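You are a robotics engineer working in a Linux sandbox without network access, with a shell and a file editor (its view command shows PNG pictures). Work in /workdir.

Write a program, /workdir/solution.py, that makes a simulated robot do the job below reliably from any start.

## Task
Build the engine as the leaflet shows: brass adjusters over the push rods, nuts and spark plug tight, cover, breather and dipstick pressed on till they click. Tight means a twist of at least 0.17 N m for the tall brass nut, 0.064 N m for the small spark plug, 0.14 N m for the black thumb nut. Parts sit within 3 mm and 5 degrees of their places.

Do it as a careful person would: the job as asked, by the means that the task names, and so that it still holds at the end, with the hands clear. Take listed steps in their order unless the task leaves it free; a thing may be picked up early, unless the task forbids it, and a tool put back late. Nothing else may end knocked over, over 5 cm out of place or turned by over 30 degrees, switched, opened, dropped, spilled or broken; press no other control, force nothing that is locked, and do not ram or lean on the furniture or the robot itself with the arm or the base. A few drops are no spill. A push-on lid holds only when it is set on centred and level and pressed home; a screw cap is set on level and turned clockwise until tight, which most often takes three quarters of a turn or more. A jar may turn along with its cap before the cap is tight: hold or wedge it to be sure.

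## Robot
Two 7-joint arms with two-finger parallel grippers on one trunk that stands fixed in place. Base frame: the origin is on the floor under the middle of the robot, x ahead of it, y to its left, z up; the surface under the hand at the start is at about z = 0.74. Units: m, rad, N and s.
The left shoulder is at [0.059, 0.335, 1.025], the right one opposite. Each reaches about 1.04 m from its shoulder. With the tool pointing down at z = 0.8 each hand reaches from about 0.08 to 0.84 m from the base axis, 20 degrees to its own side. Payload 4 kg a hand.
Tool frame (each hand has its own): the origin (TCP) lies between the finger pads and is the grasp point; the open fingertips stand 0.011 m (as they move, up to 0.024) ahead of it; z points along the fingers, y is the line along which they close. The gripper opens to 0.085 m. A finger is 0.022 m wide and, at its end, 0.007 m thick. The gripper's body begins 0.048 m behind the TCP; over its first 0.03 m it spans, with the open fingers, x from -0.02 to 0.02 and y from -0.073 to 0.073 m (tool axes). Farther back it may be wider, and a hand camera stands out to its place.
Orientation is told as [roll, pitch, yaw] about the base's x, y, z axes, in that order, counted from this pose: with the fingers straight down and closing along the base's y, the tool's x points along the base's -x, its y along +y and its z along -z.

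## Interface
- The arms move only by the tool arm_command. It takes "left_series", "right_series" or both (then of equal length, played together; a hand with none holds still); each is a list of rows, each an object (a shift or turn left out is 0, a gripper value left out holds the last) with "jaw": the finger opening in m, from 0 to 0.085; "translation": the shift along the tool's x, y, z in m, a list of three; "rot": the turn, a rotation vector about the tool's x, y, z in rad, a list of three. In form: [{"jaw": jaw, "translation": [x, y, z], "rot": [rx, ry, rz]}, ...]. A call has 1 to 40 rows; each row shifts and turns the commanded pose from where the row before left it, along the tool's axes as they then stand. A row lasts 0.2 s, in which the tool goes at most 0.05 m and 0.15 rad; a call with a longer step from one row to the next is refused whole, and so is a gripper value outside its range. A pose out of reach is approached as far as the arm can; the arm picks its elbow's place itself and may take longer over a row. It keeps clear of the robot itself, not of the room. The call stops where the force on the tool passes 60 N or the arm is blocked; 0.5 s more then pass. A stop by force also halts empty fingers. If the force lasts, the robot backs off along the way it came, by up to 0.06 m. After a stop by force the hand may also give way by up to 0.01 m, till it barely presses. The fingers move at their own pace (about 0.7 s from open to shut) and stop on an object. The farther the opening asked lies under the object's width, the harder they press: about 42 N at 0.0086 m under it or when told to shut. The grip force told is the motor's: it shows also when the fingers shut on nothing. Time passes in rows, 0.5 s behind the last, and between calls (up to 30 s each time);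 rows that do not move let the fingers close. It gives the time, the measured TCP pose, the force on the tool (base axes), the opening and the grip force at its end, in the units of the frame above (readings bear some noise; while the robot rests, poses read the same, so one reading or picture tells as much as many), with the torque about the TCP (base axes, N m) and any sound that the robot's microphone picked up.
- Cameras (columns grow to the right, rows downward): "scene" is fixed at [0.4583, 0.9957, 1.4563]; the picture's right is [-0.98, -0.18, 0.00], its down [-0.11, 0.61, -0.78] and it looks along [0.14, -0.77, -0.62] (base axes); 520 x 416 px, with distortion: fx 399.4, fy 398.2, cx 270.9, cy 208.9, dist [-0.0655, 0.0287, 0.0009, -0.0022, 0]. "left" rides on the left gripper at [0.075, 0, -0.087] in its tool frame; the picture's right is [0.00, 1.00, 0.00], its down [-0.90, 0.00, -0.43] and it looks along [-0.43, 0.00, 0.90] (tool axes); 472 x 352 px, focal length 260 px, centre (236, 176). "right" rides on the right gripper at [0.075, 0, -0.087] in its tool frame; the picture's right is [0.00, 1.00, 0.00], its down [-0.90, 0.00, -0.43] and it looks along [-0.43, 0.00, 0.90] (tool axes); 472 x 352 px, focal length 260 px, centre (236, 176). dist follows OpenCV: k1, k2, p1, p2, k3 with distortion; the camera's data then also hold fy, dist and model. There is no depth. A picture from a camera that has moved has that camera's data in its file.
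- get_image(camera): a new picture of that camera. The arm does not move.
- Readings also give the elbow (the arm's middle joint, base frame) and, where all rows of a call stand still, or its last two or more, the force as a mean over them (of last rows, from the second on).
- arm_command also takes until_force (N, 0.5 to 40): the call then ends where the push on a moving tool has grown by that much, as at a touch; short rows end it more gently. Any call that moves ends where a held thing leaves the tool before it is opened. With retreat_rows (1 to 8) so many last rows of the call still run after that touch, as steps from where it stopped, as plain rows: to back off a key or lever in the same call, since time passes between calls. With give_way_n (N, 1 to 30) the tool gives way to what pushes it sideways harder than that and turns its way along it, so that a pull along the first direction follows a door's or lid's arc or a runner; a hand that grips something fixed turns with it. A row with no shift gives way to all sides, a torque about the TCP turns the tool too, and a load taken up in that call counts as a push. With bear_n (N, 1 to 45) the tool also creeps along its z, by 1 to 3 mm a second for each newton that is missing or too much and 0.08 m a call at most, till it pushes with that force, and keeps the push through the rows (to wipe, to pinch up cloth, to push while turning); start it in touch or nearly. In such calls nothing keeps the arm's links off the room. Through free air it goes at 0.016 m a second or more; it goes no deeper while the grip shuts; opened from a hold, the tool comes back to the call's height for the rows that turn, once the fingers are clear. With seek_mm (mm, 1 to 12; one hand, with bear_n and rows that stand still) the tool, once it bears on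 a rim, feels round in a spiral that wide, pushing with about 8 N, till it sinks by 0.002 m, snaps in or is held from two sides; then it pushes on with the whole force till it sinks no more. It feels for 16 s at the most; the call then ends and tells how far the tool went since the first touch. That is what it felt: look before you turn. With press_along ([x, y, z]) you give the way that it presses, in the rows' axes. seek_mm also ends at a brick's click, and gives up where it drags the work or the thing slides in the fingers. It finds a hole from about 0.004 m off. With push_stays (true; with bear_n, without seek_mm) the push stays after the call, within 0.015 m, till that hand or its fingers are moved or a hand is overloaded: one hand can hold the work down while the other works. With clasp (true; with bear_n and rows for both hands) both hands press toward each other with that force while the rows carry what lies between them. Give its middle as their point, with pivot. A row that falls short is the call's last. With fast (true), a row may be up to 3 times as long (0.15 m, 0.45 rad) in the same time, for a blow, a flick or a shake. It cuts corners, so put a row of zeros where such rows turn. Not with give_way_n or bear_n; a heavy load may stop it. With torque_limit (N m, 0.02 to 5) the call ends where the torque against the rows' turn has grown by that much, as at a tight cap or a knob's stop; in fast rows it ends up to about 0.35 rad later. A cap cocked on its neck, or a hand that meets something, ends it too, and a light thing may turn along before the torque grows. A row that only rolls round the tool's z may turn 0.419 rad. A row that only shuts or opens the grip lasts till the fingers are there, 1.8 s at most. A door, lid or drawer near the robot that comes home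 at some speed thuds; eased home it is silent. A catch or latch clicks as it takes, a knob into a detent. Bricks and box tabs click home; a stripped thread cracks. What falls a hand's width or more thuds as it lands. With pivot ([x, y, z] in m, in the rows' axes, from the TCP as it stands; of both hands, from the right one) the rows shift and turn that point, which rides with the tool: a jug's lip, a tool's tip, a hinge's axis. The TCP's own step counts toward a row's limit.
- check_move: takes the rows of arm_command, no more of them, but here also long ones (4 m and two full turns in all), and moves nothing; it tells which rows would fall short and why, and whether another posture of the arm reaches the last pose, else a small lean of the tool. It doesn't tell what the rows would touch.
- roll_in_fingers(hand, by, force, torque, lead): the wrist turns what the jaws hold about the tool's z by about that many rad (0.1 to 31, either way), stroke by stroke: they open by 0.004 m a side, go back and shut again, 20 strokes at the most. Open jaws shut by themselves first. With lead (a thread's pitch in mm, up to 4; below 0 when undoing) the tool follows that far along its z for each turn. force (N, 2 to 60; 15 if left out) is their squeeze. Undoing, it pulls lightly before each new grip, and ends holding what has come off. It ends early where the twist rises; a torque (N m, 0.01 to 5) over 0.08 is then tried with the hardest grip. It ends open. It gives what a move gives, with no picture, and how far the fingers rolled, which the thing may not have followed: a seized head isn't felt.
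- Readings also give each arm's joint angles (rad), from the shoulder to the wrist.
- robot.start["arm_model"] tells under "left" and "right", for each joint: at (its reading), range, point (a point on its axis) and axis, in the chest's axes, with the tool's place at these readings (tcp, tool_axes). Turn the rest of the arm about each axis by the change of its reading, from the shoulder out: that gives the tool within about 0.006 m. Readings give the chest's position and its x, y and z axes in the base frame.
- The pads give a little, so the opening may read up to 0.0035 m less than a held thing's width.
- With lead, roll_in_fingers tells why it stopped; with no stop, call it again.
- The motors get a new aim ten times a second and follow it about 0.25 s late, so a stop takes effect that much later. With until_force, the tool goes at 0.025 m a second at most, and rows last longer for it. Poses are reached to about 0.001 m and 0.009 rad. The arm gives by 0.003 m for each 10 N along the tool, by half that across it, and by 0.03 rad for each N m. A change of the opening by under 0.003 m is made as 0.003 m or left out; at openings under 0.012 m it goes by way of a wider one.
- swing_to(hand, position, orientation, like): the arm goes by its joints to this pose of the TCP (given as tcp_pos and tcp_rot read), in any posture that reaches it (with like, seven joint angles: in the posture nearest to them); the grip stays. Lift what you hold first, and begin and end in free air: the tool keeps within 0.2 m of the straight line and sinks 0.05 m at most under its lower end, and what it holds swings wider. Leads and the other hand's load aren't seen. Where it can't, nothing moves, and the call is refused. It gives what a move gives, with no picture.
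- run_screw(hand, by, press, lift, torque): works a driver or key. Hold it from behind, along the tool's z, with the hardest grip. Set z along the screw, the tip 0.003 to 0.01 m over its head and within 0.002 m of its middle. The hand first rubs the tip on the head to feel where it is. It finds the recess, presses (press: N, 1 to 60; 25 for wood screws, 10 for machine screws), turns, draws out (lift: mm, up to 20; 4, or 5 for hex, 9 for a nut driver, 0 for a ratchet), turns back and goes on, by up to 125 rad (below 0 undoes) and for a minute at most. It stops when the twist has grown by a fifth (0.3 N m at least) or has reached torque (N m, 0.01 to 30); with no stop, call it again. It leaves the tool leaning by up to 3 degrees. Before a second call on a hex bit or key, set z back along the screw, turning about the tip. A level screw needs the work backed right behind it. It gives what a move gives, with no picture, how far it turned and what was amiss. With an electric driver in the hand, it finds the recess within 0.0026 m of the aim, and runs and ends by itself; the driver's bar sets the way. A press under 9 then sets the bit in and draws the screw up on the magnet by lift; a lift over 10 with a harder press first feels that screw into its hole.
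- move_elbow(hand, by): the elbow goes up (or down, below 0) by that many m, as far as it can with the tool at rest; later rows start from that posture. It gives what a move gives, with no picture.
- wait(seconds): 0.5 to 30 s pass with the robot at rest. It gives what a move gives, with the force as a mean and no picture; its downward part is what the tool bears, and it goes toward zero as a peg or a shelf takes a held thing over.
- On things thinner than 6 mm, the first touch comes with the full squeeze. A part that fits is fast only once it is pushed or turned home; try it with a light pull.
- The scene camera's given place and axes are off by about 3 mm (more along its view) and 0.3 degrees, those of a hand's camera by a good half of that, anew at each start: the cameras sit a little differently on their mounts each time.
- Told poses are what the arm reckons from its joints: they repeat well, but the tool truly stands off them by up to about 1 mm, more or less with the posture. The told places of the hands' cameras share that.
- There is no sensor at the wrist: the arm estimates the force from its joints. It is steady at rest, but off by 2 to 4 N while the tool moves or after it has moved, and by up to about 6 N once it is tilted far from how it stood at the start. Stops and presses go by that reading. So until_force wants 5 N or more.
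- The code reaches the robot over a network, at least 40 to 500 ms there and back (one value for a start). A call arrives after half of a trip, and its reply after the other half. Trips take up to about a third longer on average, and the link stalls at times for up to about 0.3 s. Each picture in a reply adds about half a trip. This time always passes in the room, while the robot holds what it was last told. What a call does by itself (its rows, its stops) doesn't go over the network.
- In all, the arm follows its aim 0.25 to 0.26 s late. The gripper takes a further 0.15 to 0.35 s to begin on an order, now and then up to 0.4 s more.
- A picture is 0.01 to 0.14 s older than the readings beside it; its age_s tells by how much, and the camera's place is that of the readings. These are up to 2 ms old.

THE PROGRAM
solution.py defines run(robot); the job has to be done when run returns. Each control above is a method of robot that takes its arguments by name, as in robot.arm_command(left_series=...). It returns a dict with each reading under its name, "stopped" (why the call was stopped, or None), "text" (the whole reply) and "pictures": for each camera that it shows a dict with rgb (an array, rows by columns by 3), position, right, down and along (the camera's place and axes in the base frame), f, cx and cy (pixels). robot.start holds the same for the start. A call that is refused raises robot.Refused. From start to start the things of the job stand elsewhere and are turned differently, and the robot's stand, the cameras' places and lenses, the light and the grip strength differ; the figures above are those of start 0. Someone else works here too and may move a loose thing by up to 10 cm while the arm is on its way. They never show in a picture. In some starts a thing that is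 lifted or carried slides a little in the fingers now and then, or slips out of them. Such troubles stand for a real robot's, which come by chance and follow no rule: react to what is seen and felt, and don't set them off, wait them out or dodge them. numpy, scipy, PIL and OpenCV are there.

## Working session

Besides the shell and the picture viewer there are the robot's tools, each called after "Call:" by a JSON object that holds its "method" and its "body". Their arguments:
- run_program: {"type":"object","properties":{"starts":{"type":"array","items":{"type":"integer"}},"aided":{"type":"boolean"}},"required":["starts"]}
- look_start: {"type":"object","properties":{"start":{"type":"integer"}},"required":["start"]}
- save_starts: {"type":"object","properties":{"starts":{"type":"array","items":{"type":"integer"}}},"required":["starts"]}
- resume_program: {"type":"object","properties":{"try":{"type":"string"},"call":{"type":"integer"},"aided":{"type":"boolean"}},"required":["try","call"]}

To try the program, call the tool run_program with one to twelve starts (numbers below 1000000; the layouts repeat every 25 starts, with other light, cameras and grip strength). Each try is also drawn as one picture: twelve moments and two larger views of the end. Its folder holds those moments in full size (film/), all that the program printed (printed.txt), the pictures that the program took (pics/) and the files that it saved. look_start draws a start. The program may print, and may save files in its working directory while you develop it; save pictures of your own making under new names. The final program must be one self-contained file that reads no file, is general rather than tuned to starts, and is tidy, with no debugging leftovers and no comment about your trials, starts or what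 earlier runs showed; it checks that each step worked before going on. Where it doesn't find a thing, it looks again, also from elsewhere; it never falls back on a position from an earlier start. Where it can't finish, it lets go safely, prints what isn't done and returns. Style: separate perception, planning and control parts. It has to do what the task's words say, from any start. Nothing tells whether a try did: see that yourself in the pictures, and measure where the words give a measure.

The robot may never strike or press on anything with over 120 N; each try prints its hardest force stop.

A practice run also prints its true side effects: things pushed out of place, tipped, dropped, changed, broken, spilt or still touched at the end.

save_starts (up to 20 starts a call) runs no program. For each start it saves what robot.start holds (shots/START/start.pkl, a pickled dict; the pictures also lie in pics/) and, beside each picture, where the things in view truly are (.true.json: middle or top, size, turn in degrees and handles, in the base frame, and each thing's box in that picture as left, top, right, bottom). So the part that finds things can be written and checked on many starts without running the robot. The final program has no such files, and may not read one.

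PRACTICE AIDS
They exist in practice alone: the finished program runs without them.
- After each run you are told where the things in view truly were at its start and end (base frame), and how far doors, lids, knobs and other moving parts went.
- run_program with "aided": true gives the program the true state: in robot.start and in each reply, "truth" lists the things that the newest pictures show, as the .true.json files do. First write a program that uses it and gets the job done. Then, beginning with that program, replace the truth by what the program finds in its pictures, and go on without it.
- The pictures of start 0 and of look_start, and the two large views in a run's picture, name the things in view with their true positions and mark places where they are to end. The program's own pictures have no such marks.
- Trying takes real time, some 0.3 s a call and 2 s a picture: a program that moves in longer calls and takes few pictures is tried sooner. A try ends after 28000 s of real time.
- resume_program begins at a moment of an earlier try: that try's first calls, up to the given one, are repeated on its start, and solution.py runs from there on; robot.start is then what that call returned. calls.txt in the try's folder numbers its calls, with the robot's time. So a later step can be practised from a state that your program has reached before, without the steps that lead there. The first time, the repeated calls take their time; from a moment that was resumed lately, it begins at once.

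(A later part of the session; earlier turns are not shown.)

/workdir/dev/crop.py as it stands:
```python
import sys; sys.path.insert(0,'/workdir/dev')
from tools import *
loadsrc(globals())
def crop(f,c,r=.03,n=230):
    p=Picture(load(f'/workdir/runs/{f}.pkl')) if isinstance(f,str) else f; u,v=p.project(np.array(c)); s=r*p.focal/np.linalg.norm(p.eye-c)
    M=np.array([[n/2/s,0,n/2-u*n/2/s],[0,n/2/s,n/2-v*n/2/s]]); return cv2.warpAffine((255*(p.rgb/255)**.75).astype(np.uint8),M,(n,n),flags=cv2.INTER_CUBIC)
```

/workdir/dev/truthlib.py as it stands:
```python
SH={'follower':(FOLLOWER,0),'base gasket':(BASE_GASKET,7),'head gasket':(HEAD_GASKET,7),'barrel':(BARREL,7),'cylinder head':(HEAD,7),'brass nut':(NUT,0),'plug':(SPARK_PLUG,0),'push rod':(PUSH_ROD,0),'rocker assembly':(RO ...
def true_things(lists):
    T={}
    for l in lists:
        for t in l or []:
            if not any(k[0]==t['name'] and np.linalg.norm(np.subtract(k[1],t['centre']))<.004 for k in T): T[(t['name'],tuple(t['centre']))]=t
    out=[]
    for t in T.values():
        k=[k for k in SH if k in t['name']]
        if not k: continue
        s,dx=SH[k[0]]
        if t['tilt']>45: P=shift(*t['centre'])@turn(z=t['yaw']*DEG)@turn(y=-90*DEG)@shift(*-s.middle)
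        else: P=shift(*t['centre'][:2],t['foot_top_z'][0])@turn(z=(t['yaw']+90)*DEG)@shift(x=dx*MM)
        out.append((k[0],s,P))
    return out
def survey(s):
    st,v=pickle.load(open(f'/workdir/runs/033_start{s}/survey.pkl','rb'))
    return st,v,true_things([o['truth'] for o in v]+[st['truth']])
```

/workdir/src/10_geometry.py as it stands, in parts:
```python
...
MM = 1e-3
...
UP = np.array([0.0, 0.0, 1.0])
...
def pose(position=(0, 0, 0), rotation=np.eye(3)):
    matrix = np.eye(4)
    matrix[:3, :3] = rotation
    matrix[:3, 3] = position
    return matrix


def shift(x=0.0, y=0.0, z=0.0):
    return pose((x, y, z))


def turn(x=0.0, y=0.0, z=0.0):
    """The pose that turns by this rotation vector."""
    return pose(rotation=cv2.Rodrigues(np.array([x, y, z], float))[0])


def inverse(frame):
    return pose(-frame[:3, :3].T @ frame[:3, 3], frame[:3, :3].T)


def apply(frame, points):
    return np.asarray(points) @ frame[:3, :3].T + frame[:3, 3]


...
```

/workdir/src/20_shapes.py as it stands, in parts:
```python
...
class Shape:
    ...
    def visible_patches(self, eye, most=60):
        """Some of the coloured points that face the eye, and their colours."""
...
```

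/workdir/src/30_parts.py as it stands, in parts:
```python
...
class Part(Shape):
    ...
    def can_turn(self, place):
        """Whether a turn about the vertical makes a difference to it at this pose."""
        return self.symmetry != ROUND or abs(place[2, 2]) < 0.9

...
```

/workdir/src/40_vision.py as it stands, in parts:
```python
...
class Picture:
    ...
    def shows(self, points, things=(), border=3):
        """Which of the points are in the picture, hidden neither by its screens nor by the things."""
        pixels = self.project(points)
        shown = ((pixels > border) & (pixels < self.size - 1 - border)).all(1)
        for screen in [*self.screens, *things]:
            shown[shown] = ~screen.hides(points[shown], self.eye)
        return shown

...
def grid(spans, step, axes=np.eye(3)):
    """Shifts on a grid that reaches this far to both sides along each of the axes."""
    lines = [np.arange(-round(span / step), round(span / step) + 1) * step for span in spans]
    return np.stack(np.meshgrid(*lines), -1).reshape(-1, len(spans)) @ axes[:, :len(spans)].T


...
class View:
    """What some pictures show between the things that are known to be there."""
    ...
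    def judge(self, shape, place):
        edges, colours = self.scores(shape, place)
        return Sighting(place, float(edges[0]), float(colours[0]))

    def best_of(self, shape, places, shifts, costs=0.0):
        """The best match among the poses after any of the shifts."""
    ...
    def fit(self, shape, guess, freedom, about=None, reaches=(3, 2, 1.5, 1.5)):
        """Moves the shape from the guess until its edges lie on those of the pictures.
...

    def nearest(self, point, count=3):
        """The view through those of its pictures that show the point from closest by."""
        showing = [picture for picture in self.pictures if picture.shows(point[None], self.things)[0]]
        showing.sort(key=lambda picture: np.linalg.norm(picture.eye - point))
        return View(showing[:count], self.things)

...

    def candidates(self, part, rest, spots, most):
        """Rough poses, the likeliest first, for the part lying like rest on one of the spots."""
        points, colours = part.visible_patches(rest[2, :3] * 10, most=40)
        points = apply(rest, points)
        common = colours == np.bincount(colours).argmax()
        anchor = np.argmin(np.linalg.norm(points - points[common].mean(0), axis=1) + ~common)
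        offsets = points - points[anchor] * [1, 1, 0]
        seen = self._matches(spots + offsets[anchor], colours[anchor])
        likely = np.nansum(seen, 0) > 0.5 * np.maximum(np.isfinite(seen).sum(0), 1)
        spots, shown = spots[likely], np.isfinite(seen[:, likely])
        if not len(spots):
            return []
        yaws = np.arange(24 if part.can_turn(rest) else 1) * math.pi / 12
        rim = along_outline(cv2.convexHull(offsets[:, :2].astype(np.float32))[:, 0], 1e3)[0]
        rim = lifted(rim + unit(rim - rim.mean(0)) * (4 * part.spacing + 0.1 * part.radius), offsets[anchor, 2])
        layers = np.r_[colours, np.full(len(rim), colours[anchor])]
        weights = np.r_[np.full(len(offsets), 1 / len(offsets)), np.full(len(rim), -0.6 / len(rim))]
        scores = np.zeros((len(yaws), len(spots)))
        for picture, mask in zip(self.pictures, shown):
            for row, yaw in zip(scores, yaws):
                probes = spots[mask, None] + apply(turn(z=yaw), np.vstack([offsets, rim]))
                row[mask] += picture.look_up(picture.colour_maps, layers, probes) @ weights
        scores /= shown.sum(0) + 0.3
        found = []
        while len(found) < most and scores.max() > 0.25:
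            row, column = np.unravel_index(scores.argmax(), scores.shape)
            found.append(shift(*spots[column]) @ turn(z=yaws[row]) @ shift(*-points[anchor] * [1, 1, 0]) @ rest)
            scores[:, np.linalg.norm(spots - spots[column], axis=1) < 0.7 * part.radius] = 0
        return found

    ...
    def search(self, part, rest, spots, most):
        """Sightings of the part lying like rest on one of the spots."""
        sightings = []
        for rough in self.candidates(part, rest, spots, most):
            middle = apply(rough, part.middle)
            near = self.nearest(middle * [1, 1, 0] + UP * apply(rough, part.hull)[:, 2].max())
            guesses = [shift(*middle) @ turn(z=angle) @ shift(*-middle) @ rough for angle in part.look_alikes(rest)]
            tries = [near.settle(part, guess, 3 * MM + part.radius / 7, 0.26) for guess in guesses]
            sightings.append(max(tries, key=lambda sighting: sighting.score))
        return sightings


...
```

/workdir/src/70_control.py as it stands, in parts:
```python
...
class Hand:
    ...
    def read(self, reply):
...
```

```bash
cd /workdir && python - <<'E'
s=open('src/40_vision.py').read()
a=s.index('    def nearest(self'); b=s.index('    def candidates(')
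s=s[:a]+'''    def best_for(self, part, place, count=3):
        """The view through those of its pictures that show the part fullest and closest."""
        middle = apply(place, part.middle)

        def worth(picture):
            points = part.visible_patches(apply(inverse(place), picture.eye), most=20)[0]
            shown = picture.shows(apply(place, points), self.things)
            return shown.sum() / max(len(shown), 1) / np.linalg.norm(picture.eye - middle)

        return View(sorted(self.pictures, key=worth, reverse=True)[:count], self.things)

    def settle(self, part, place, reach, spin):
        """A sighting of a part that rests within reach and within the angle spin of this pose."""
        turns = part.can_turn(place)
        while True:
            middle, step = apply(place, part.middle), max(reach / 7, 0.6 * MM)
            angles = np.linspace(-spin, spin, 5) if turns else [0]
            places = [shift(*middle) @ turn(z=angle) @ shift(*-middle) @ place for angle in angles]
            place = self.best_of(part, places, grid([reach] * 2, step))
            if reach < 4 * MM + part.radius / 20 or reach < 7 * MM and spin < 0.1:
                break
            reach, spin = reach / 2, spin / 2.5
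        return self.judge(part, self.fit(part, place, (3 * MM, 3 * MM, 0, 0, 0, 0.05 * turns)))

'''+s[b:]
s=s.replace('''            near = self.nearest(middle * [1, 1, 0] + UP * apply(rough, part.hull)[:, 2].max())
''','''            near = self.best_for(part, rough)
''').replace("near.settle(part, guess, 3 * MM + part.radius / 7, 0.26)","near.settle(part, guess, 3 * MM + part.radius / 5, 0.26)")
s=s.replace("if reach < 4 * MM + part.radius / 20 or reach < 7 * MM and spin < 0.1:","if reach < 7 * MM and (spin < 0.15 or not turns):")
open('src/40_vision.py','w').write(s)
E
python dev/t_detect.py 100 109 105 | cut -c1-150
```

```text
== 100 cal 2.2
crankcase     4.5s *0.67/0.93(569 101 -0)  0.25/0.24  0.09/0.34 
leaflet       0.9s *0.85/0.92(808 336 -5)  0.52/0.89  0.52/0.69 
rack          2.3s *0.42/0.91(699 -219 -0)  0.28/0.72  0.27/0.63 
base gasket   2.9s *0.82/1.00(1.4 0)  0.82/1.00  0.28/0.70 
head gasket   2.7s *0.74/1.00(1.5 1)  0.74/1.00  0.73/1.00 
gasket rest   0.5s *0.50/0.98(699 396 1) 
barrel        2.9s *0.76/0.99(1.9 0)  0.76/0.99  0.31/0.62 
cylinder head 4.1s *0.61/0.99(0.5 0)  0.13/0.63  0.05/0.97 
rocker cover  1.4s *0.77/1.00(1.1 1)  0.32/0.79  0.09/0.49 
breather      0.6s *0.71/0.98(1.5 0)  0.19/0.79  0.13/0.68 
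dipstick      1.3s *0.55/0.86(0.6 1)  0.07/0.55  0.05/0.57 
brass nut     2.5s *0.43/0.99(2.1 0) *0.39/0.99(1.8 0) *0.38/0.98(0.8 1) *0.27/0.97(1.4 2)  0.25/0.93  0.12/0.79 
rocker        1.7s *0.45/0.84(1.9 1)  0.23/0.20  0.06/0.52 
thumb nut     0.8s *0.66/0.90(2.0 0)  0.15/0.86  0.12/0.53 
cam follower  1.0s *0.37/0.80(1.2 0) *0.38/0.71(1.1 0)  0.19/0.97  0.08/1.00 
== 109 cal 2.0
crankcase     3.7s *0.68/0.93(569 100 -0)  0.24/0.27  0.12/0.49 
leaflet       0.8s *0.83/0.91(793 321 -6)  0.26/0.65  0.13/0.88 
rack          2.2s *0.35/0.86(700 -219 0)  0.24/0.63  0.21/0.71 
base gasket   2.9s *0.84/1.00(0.4 0)  0.84/1.00  0.84/1.00 
head gasket   2.7s *0.74/0.99(0.5 0)  0.74/0.99  0.74/0.99 
gasket rest   0.5s *0.34/1.00(701 395 0) 
barrel        2.5s *0.75/1.00(0.6 0)  0.75/1.00  0.28/0.64 
cylinder head 4.2s *0.70/1.00(0.9 0)  0.17/0.93  0.16/0.43 
rocker cover  1.4s *0.35/0.85(2.5 20)  0.13/0.48  -0.14/0.77 
breather      0.7s *0.65/1.00(0.8 0)  0.20/0.75  0.16/0.93 
dipstick      1.3s *0.48/0.85(704 -4 131)  0.11/0.55  0.05/0.77 
brass nut     2.1s *0.43/0.94(0.4 2) *0.43/0.94(0.3 1) *0.38/0.96(0.8 5) *0.38/0.99(0.7 0)  0.31/0.97  0.08/0.70 
rocker        1.4s *0.36/0.95(726.3 75)  0.45/0.76  0.06/0.57 
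thumb nut     0.8s *0.69/0.77(0.5 0)  0.06/0.69  0.05/0.82 
cam follower  0.9s *0.52/0.68(0.9 0) *0.33/1.00(0.5 0)  0.07/0.82  0.06/0.93 
== 105 cal 2.0
crankcase     3.8s *0.70/0.90(570 49 -0)  0.67/0.88  0.29/0.43 
leaflet       0.8s *0.69/0.90(813 186 -5)  0.32/0.91  0.19/0.71 
rack          2.1s *0.48/0.90(699 -270 0)  0.29/0.76  0.24/0.70 
base gasket   2.9s *0.83/0.99(1.4 0)  0.83/0.99  0.83/0.99 
head gasket   2.6s *0.74/1.00(1.7 0)  0.74/0.99  0.74/0.99 
gasket rest   0.5s *0.57/0.97(700 345 180) 
barrel        2.7s *0.76/1.00(1.6 0)  0.76/1.00  0.34/0.60 
cylinder head 4.0s *0.65/1.00(0.5 0)  0.04/1.00  0.13/0.18 
rocker cover  1.3s *0.80/0.98(1.0 0)  0.06/0.82  -0.09/0.64 
breather      0.6s *0.67/0.99(628 -383 0)  0.21/0.75  0.11/0.71 
dipstick      1.1s *0.57/0.86(782 -128 -106)  0.18/0.55  0.08/0.52 
brass nut     2.1s *0.39/0.98(0.7 1) *0.39/0.98(1.2 1) *0.37/0.99(1.5 2) *0.42/0.85(0.6 1)  0.24/0.88  0.10/0.78 
rocker        1.4s *0.42/0.74(0.5 1)  0.03/0.56  0.05/0.00 
thumb nut     0.7s *0.54/0.81(0.9 0)  0.13/0.65  0.08/0.84 
cam follower  0.9s *0.47/0.66(1.6 0) *0.41/0.71(0.7 0)  0.16/0.97  0.07/0.83 
```

```bash
cd /workdir && ls -la . src dev && cat dev/build.sh && cat src/00* 2>/dev/null; cat src/10_geometry.py src/20_shapes.py src/25_gripper.py
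```

```text
.:
total 84
drwxr-xr-x  8 agent agent  4096 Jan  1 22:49 .
drwxr-xr-x 22 root  root   4096 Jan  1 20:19 ..
drwxr-xr-x  2 agent agent  4096 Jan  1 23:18 dev
-rw-r--r--  1 agent agent   704 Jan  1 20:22 listtruth.py
drwxr-xr-x  2 agent agent  4096 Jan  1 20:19 pics
drwxr-xr-x 46 agent agent  4096 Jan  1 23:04 runs
drwxr-xr-x 15 agent agent  4096 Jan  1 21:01 shots
-rw-r--r--  1 agent agent 39452 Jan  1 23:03 solution.py
drwxr-xr-x  2 agent agent  4096 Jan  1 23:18 src
drwxr-xr-x  3 agent agent  4096 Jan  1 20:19 start0

dev:
total 128
drwxr-xr-x 2 agent agent 4096 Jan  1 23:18 .
drwxr-xr-x 8 agent agent 4096 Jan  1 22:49 ..
-rw-r--r-- 1 agent agent 4259 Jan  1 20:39 ba.py
-rwxr-xr-x 1 agent agent  120 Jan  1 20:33 build.sh
-rw-r--r-- 1 agent agent 2504 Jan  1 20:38 cal_engine.py
-rw-r--r-- 1 agent agent  407 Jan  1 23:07 crop.py
-rw-r--r-- 1 agent agent  785 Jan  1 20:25 ex1.py
-rw-r--r-- 1 agent agent  644 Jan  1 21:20 ex10.py
-rw-r--r-- 1 agent agent  963 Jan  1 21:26 ex11.py
-rw-r--r-- 1 agent agent  768 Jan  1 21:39 ex12.py
-rw-r--r-- 1 agent agent  901 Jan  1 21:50 ex13.py
-rw-r--r-- 1 agent agent 1327 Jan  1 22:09 ex14.py
-rw-r--r-- 1 agent agent 1081 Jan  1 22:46 ex15.py
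-rw-r--r-- 1 agent agent  411 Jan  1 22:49 ex16.py
-rw-r--r-- 1 agent agent  858 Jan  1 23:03 ex17.py
-rw-r--r-- 1 agent agent 2061 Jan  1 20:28 ex2.py
-rw-r--r-- 1 agent agent 1061 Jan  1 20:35 ex3.py
-rw-r--r-- 1 agent agent 1224 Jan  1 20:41 ex4.py
-rw-r--r-- 1 agent agent 1039 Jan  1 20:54 ex5.py
-rw-r--r-- 1 agent agent  644 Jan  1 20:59 ex6.py
-rw-r--r-- 1 agent agent 1741 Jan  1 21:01 ex7.py
-rw-r--r-- 1 agent agent 1105 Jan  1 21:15 ex8.py
-rw-r--r-- 1 agent agent  784 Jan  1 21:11 ex9.py
-rw-r--r-- 1 agent agent 2803 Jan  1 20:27 exlib.py
-rw-r--r-- 1 agent agent 1185 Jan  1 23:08 meas.py
-rw-r--r-- 1 agent agent 2082 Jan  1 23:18 t_detect.py
-rw-r--r-- 1 agent agent 1010 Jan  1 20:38 tools.py
-rw-r--r-- 1 agent agent 1073 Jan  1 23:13 truthlib.py
-rw-r--r-- 1 agent agent 7713 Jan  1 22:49 util.py
-rw-r--r-- 1 agent agent 3149 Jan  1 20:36 vis.py

src:
total 68
drwxr-xr-x 2 agent agent  4096 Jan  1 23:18 .
drwxr-xr-x 8 agent agent  4096 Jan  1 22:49 ..
-rw-r--r-- 1 agent agent  2995 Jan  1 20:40 10_geometry.py
-rw-r--r-- 1 agent agent 10565 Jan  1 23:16 20_shapes.py
-rw-r--r-- 1 agent agent  2222 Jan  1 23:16 25_gripper.py
-rw-r--r-- 1 agent agent  6893 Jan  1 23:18 30_parts.py
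-rw-r--r-- 1 agent agent 15085 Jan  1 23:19 40_vision.py
-rw-r--r-- 1 agent agent  1827 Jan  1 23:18 45_world.py
-rw-r--r-- 1 agent agent  3908 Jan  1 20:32 50_kinematics.py
-rw-r--r-- 1 agent agent  4114 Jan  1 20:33 70_control.py
#!/bin/bash
cd /workdir; cat src/*.py "$@" > solution.py; python3 -c "import ast;ast.parse(open('solution.py').read())"
import itertools
import math
from dataclasses import dataclass, field
from functools import cached_property, lru_cache

import cv2
import numpy as np
from scipy import ndimage
from scipy.spatial.transform import Rotation

# =============================================================================
# Geometry. Poses are 4 x 4 matrices in the base frame; lengths are in metres.
# =============================================================================

MM = 1e-3
DEG = math.pi / 180
UP = np.array([0.0, 0.0, 1.0])
FINGERS_DOWN = np.diag([-1.0, 1.0, -1.0, 1.0])


class Trouble(Exception):
    """A step did not go as planned."""


def pose(position=(0, 0, 0), rotation=np.eye(3)):
    matrix = np.eye(4)
    matrix[:3, :3] = rotation
    matrix[:3, 3] = position
    return matrix


def shift(x=0.0, y=0.0, z=0.0):
    return pose((x, y, z))


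def turn(x=0.0, y=0.0, z=0.0):
    """The pose that turns by this rotation vector."""
    return pose(rotation=cv2.Rodrigues(np.array([x, y, z], float))[0])


def inverse(frame):
    return pose(-frame[:3, :3].T @ frame[:3, 3], frame[:3, :3].T)


def apply(frame, points):
    return np.asarray(points) @ frame[:3, :3].T + frame[:3, 3]


def unit(vectors):
    return vectors / np.maximum(np.linalg.norm(vectors, axis=-1, keepdims=True), 1e-12)


def wrap(angle, period=2 * math.pi):
    return (angle + period / 2) % period - period / 2


def rotation_vector(frame):
    return Rotation.from_matrix(frame[:3, :3]).as_rotvec()


def yaw_of(frame):
    return math.atan2(frame[1, 0], frame[0, 0])


def tilt_of(frame):
    """The angle between the frame's z and the vertical."""
    return math.acos(np.clip(frame[2, 2], -1, 1))


def gap(first, second):
    """The distance and the angle between two poses."""
    step = inverse(first) @ second
    return np.linalg.norm(step[:3, 3]), np.linalg.norm(rotation_vector(step))


def swing(start, end):
    """The shortest rotation vector that takes one direction to another."""
    axis = np.cross(start, end)
    return unit(axis) * math.atan2(np.linalg.norm(axis), np.dot(start, end))


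def tool_pose(position, yaw=0.0, pitch=0.0):
    """Fingers down, turned by yaw; a pitch above 0 points the camera more steeply down."""
    return shift(*position) @ turn(z=yaw) @ turn(y=pitch) @ FINGERS_DOWN


def at_height(frame, z):
    return shift(z=z - frame[2, 3]) @ frame


def glide(start, end, step=0.045, step_angle=0.14, extra_turns=0):
    """Poses on the straight way to end; z swings the short way while the tool rolls about it."""
    lean = swing(start[:3, 2], end[:3, 2])
    roll = yaw_of(inverse(turn(*lean) @ start) @ end) + 2 * math.pi * extra_turns
    way = end[:3, 3] - start[:3, 3]
    count = max(1, math.ceil(max(np.linalg.norm(way) / step,
                                 math.hypot(np.linalg.norm(lean), roll) / step_angle)))
    return [pose(start[:3, 3] + way * s, (turn(*lean * s) @ start @ turn(z=roll * s))[:3, :3])
            for s in np.arange(1, count + 1) / count]


# =============================================================================
# Shapes: what the camera looks for and what the hand keeps clear of.
# =============================================================================

# Ranges of log(red / green), log(blue / green) and log(green), each less that of the mat.
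COLOURS = {"mat": ((-0.1, 0.11), (-0.12, 0.1), (-0.9, 0.6)),
           "metal": ((0.14, 0.36), (0.03, 0.28), (-9, 9)),
           "black": ((0.09, 0.42), (-0.05, 0.32), (-9, -0.4)),
           "slate": ((0.13, 0.31), (0.08, 0.3), (-0.7, -0.1)),
           "white": ((0.15, 0.36), (0, 0.24), (-0.3, 9)),
           "yellow": ((0.26, 0.63), (-9, -0.2), (-9, 9)),
           "wood": ((0.35, 0.58), (-0.4, -0.1), (-0.7, 0.3)),
           "copper": ((0.6, 1.0), (-0.65, -0.18), (-9, 9)),
           "red": ((0.6, 9), (-0.17, 0.35), (-9, 9)),
           "blue": ((-9, 0.1), (0.28, 9), (-9, 9))}


def rounded_outline(half, corner):
    """The corners, anticlockwise, of a rectangle with rounded corners; a circle at most."""
    angles = (np.arange(24) + 0.5) * math.pi / 12
    spokes = np.stack([np.cos(angles), np.sin(angles)], 1)
    if corner == 0:
        return np.sign(spokes[::6]) * half
    return np.sign(spokes) * (np.array(half) - corner) + spokes * corner


def along_outline(outline, spacing):
    """Evenly spread points on a closed outline, with the direction that it runs there."""
    sides = np.roll(outline, -1, 0) - outline
    ends = np.cumsum(np.linalg.norm(sides, axis=1))
    count = max(10, round(ends[-1] / spacing))
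    runs = (np.arange(count) + 0.5) * ends[-1] / count
    side = np.searchsorted(ends, runs)
    tangents = unit(sides[side])
    return np.roll(outline, -1, 0)[side] - tangents * (ends[side] - runs)[:, None], tangents


def lifted(flat, z=0.0):
    return np.column_stack([flat, np.broadcast_to(z, len(flat))])


class Solid:
    """A prism along its own z with a rounded rectangle as its section. Sizes are given in mm.

    edges names those that show well: t(op rim), b(ottom rim) and s(ides). With no height
    it is a hole or a mark on a face that looks up.
    """

    def __init__(self, xs, ys, zs, corner=0.0, colour=None, edges="tbs", frame=np.eye(4)):
        bounds = np.array([xs, ys, zs], float) * MM
        self.frame = frame @ shift(*bounds.mean(1))
        self.to_local = inverse(self.frame)
        self.half = (bounds[:, 1] - bounds[:, 0]) / 2
        self.corner, self.colour, self.edges = corner * MM, colour, edges
        self.outline = rounded_outline(self.half[:2], self.corner)
        sides = unit(np.roll(self.outline, -1, 0) - self.outline)
        self.normals = np.vstack([np.cross(lifted(sides), UP), UP, -UP])
        self.offsets = np.r_[np.sum(self.normals[:-2, :2] * self.outline, 1), self.half[2], self.half[2]]
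        self.corners = apply(self.frame, np.vstack([lifted(self.outline, z) for z in (self.half[2], -self.half[2])]))

    def distance(self, points):
        """How far the points lie outside; below 0 inside."""
        beyond = np.abs(apply(self.to_local, points)) - self.half
        flat = beyond[..., :2] + self.corner
        aside = (np.linalg.norm(np.maximum(flat, 0), axis=-1) + np.minimum(flat.max(-1), 0)
                 - self.corner)
        above = beyond[..., 2]
        return (np.hypot(np.maximum(aside, 0), np.maximum(above, 0))
                + np.minimum(np.maximum(aside, above), 0))

    def hides(self, points, eye):
        """Which of the points it hides from the eye."""
        inside = self.offsets - 0.25 * MM
        start = apply(self.to_local, points) @ self.normals.T - inside
        end = apply(self.to_local, eye) @ self.normals.T - inside
        with np.errstate(divide="ignore", invalid="ignore"):
            crossing = start / (start - end)
        enters = np.where(start > 0, np.where(end < 0, crossing, 2.0), 0.0).max(1)
        leaves = np.where((start <= 0) & (end > 0), crossing, 1.0).min(1)
        return enters < leaves

    def edge_samples(self, spacing):
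        """Rows of point, tangent and the normals of the two faces that meet there, and
        whether the edge is a crease, which shows inside the silhouette too."""
        rows = []
        points, tangents = along_outline(self.outline, spacing)
        outward = np.cross(lifted(tangents), UP)
        for name, side in (("t", 1), ("b", -1)):
            if name in self.edges:
                cap = np.tile(UP * side, (len(points), 1))
                rows.append([lifted(points, side * self.half[2]), lifted(tangents),
                             outward if self.half[2] else cap, cap, np.ones(len(points), bool)])
        if "s" in self.edges:
            count, walls = max(1, round(2 * self.half[2] / spacing)), self.normals[:-2]
            for z in ((np.arange(count) + 0.5) * 2 / count - 1) * self.half[2]:
                rows.append([lifted(self.outline, z), np.tile(UP, (len(walls), 1)), walls,
                             np.roll(walls, 1, 0), np.zeros(len(walls), bool)])
        return [[apply(self.frame, row[0])] + [v @ self.frame[:3, :3].T for v in row[1:4]] + [row[4]]
                for row in rows]

    def face_samples(self, spacing, inset=0.0):
        """Points spread over the surface, at least inset from its edges, and their normals."""
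        def spread(half):
            count = max(2, math.ceil(2 * (half - inset) / spacing) + 1)
            return np.linspace(-1, 1, count) * max(half - inset, 0)
        rim, tangents = along_outline(self.outline, spacing)
        points = [lifted(rim, z) for z in spread(self.half[2])] if self.half[2] > inset else []
        normals = [np.cross(lifted(tangents), UP)] * len(points)
        grid = np.array(list(itertools.product(spread(self.half[0]), spread(self.half[1]))))
        grid = grid[(grid @ self.normals[:-2, :2].T <= self.offsets[:-2] - inset + 1e-6).all(1)]
        grid = np.vstack([grid, [[0, 0]]])
        for side in (1, -1) if self.half[2] else (1,):
            points.append(lifted(grid, side * self.half[2]))
            normals.append(np.tile(UP * side, (len(grid), 1)))
        return apply(self.frame, np.vstack(points)), np.vstack(normals) @ self.frame[:3, :3].T


def rod(diameter, zs, x=0.0, y=0.0, **looks):
    radius = diameter / 2
    return Solid((x - radius, x + radius), (y - radius, y + radius), zs, radius, **looks)


def hole(diameter, z, x=0.0, y=0.0, colour=None):
    return rod(diameter, (z, z), x, y, colour=colour, edges="t")


class Shape:
    """Solids that make up one thing, with samples of its edges and faces."""

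    def __init__(self, *solids, spacing=1.5):
        self.solids, self.spacing = solids, spacing * MM
        self.bodies = [solid for solid in solids if solid.half[2] > 0]
        self.hull = np.vstack([body.corners for body in self.bodies])
        self.middle = (self.hull.min(0) + self.hull.max(0)) / 2
        self.radius = np.linalg.norm(self.hull - self.middle, axis=1).max()

    @cached_property
    def edges(self):
        rows = [row for solid in self.solids for row in solid.edge_samples(self.spacing)]
        return [np.concatenate(column) for column in zip(*rows)]

    @cached_property
    def skin(self):
        return np.vstack([body.face_samples(2.5 * MM)[0] for body in self.bodies])

    @cached_property
    def patches(self):
        """Points on the faces of known colour, with their normals and colours."""
        rows = []
        for solid in filter(lambda solid: solid.colour, self.solids):
            points, normals = solid.face_samples(1.5 * self.spacing, inset=0.8 * self.spacing)
            rows.append((points, normals, np.full(len(points), list(COLOURS).index(solid.colour))))
        points, normals, colours = (np.concatenate(column) for column in zip(*rows))
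        bare = self.distance(points + MM * normals) > 0.5 * MM
        for opening in filter(lambda solid: not solid.half[2] and not solid.colour, self.solids):
            bare &= opening.distance(points) > 0.5 * self.spacing
        return points[bare], normals[bare], colours[bare]

    def distance(self, points):
        return np.min([body.distance(points) for body in self.bodies], 0)

    def hides(self, points, eye):
        """Which of the points it hides from the eye."""
        hidden = np.zeros(len(points), bool)
        behind = np.flatnonzero(passes_near(points, eye, self.middle, self.radius))
        for body in self.bodies if len(behind) else ():
            near = behind[passes_near(points[behind], eye, body.frame[:3, 3], np.linalg.norm(body.half))]
            if len(near):
                hidden[near] |= body.hides(points[near], eye)
        return hidden

    def visible_edges(self, eye):
        """The edge points that show from the eye, and their tangents."""
        points, tangents, first, second, crease = self.edges
        facing = [np.sum(normals * (eye - points), 1) > 0 for normals in (first, second)]
        shown = np.flatnonzero(np.where(crease, facing[0] | facing[1], facing[0] ^ facing[1]))
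        shown = shown[~self.hides(points[shown], eye)]
        return points[shown], tangents[shown]

    def visible_patches(self, eye, most=60):
        """Some of the coloured points that face the eye, and their colours."""
        points, normals, colours = self.patches
        facing = np.flatnonzero(np.sum(normals * unit(eye - points), 1) > 0.5)
        facing = some_of(facing, 4 * most)
        shown = some_of(facing[~self.hides(points[facing], eye)], most)
        return points[shown], colours[shown]


def passes_near(points, eye, centre, radius):
    """Which of the lines from the eye to the points touch the sphere."""
    rays = points - eye
    shares = np.clip(rays @ (centre - eye) / np.einsum("ij,ij->i", rays, rays), 0, 1)
    misses = rays * shares[:, None] - (centre - eye)
    return np.einsum("ij,ij->i", misses, misses) < radius ** 2


def some_of(items, most):
    """At most so many of the items, spread over them without falling into their rhythm."""
    if len(items) <= most:
        return items
    return items[(np.arange(most) * 0.618034 % 1 * len(items)).astype(int)]


@dataclass(eq=False)
class Thing:
    """A shape at a pose."""
    shape: Shape
    pose: np.ndarray

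    def distance(self, points):
        return self.shape.distance(apply(inverse(self.pose), points))

    def hides(self, points, eye):
        to_local = inverse(self.pose)
        return self.shape.hides(apply(to_local, points), apply(to_local, eye))

    @property
    def middle(self):
        return apply(self.pose, self.shape.middle)


# --- The gripper, in the tool's frame ---

ALONG_Y = turn(x=math.pi / 2)  # for solids that lie on their side: their z runs along -y
BOTH_FINGERS = (np.eye(4), turn(z=math.pi))
FULLY_OPEN = 0.085
CAMERA_MOUNT = shift(0.075, 0, -0.087) @ turn(y=-25.49 * DEG) @ turn(z=math.pi / 2)
OPEN_PADS = Shape(*[solid for finger in BOTH_FINGERS for solid in (
    Solid((-10.9, 10.9), (-35, 10.5), (42.7, 44.2), 2.5, frame=finger @ ALONG_Y),
    Solid((-10.9, 10.9), (-35, 10.5), (44.2, 49.5), 2.5, frame=finger @ ALONG_Y, edges="ts"),
    Solid((-14, 14), (-60, -24.5), (42, 72), frame=finger @ ALONG_Y, edges=""))], spacing=1.0)
HAND_BODY = [Solid((-20, 20), (-40, 40), (-80, -49)), Solid((-32, 32), (-40, 40), (-105, -75), 12),
             rod(80, (-180, -100)), rod(96, (-350, -180)), Solid((-57, -30), (-22, 22), (-127, -87)),
             Solid((35, 99), (-18, 18), (-121, -86)), Solid((35, 83), (-51, 51), (-179, -139))]


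def fingertip(opening):
    """How far the fingertips stand ahead of the TCP; they advance on an arc as they close."""
    return math.sqrt(0.0575 ** 2 - (opening / 2 - 0.0056) ** 2) - 0.0335


def link(start, end, half_width, finger):
    """A bar of the finger's linkage between two joints, given as (y, z) in mm."""
    run = np.subtract(end, start)
    frame = finger @ shift(0, *np.array(start) * MM) @ turn(x=-math.atan2(*run))
    return Solid((-half_width, half_width), (-6.5, 6.5), (-6, np.linalg.norm(run) + 6), frame=frame)


@lru_cache(maxsize=None)
def fingers(opening_mm):
    """Both fingers with their links at this opening."""
    inside, tip = opening_mm / 2, fingertip(opening_mm * MM) / MM
    bend = 0.8 * (1 - opening_mm / 85)
    inner, outer = (inside + 7.5, tip - 45), (inside + 25.5, tip - 51)
    knuckle = (30.6 + 31.7 * math.cos(bend - 0.12), -84 + 31.7 * math.sin(bend - 0.12))
    return Shape(*[solid for finger in BOTH_FINGERS for solid in (
        Solid((-11, 11), (inside, inside + 7), (tip - 38, tip), frame=finger),
        Solid((-8, 8), (inside + 7, inside + 13), (tip - 40, tip - 7), frame=finger),
        link((13, -78), inner, 20, finger), link(inner, outer, 14, finger),
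        link(outer, knuckle, 14, finger), link((30.6, -84), knuckle, 12, finger))])
```

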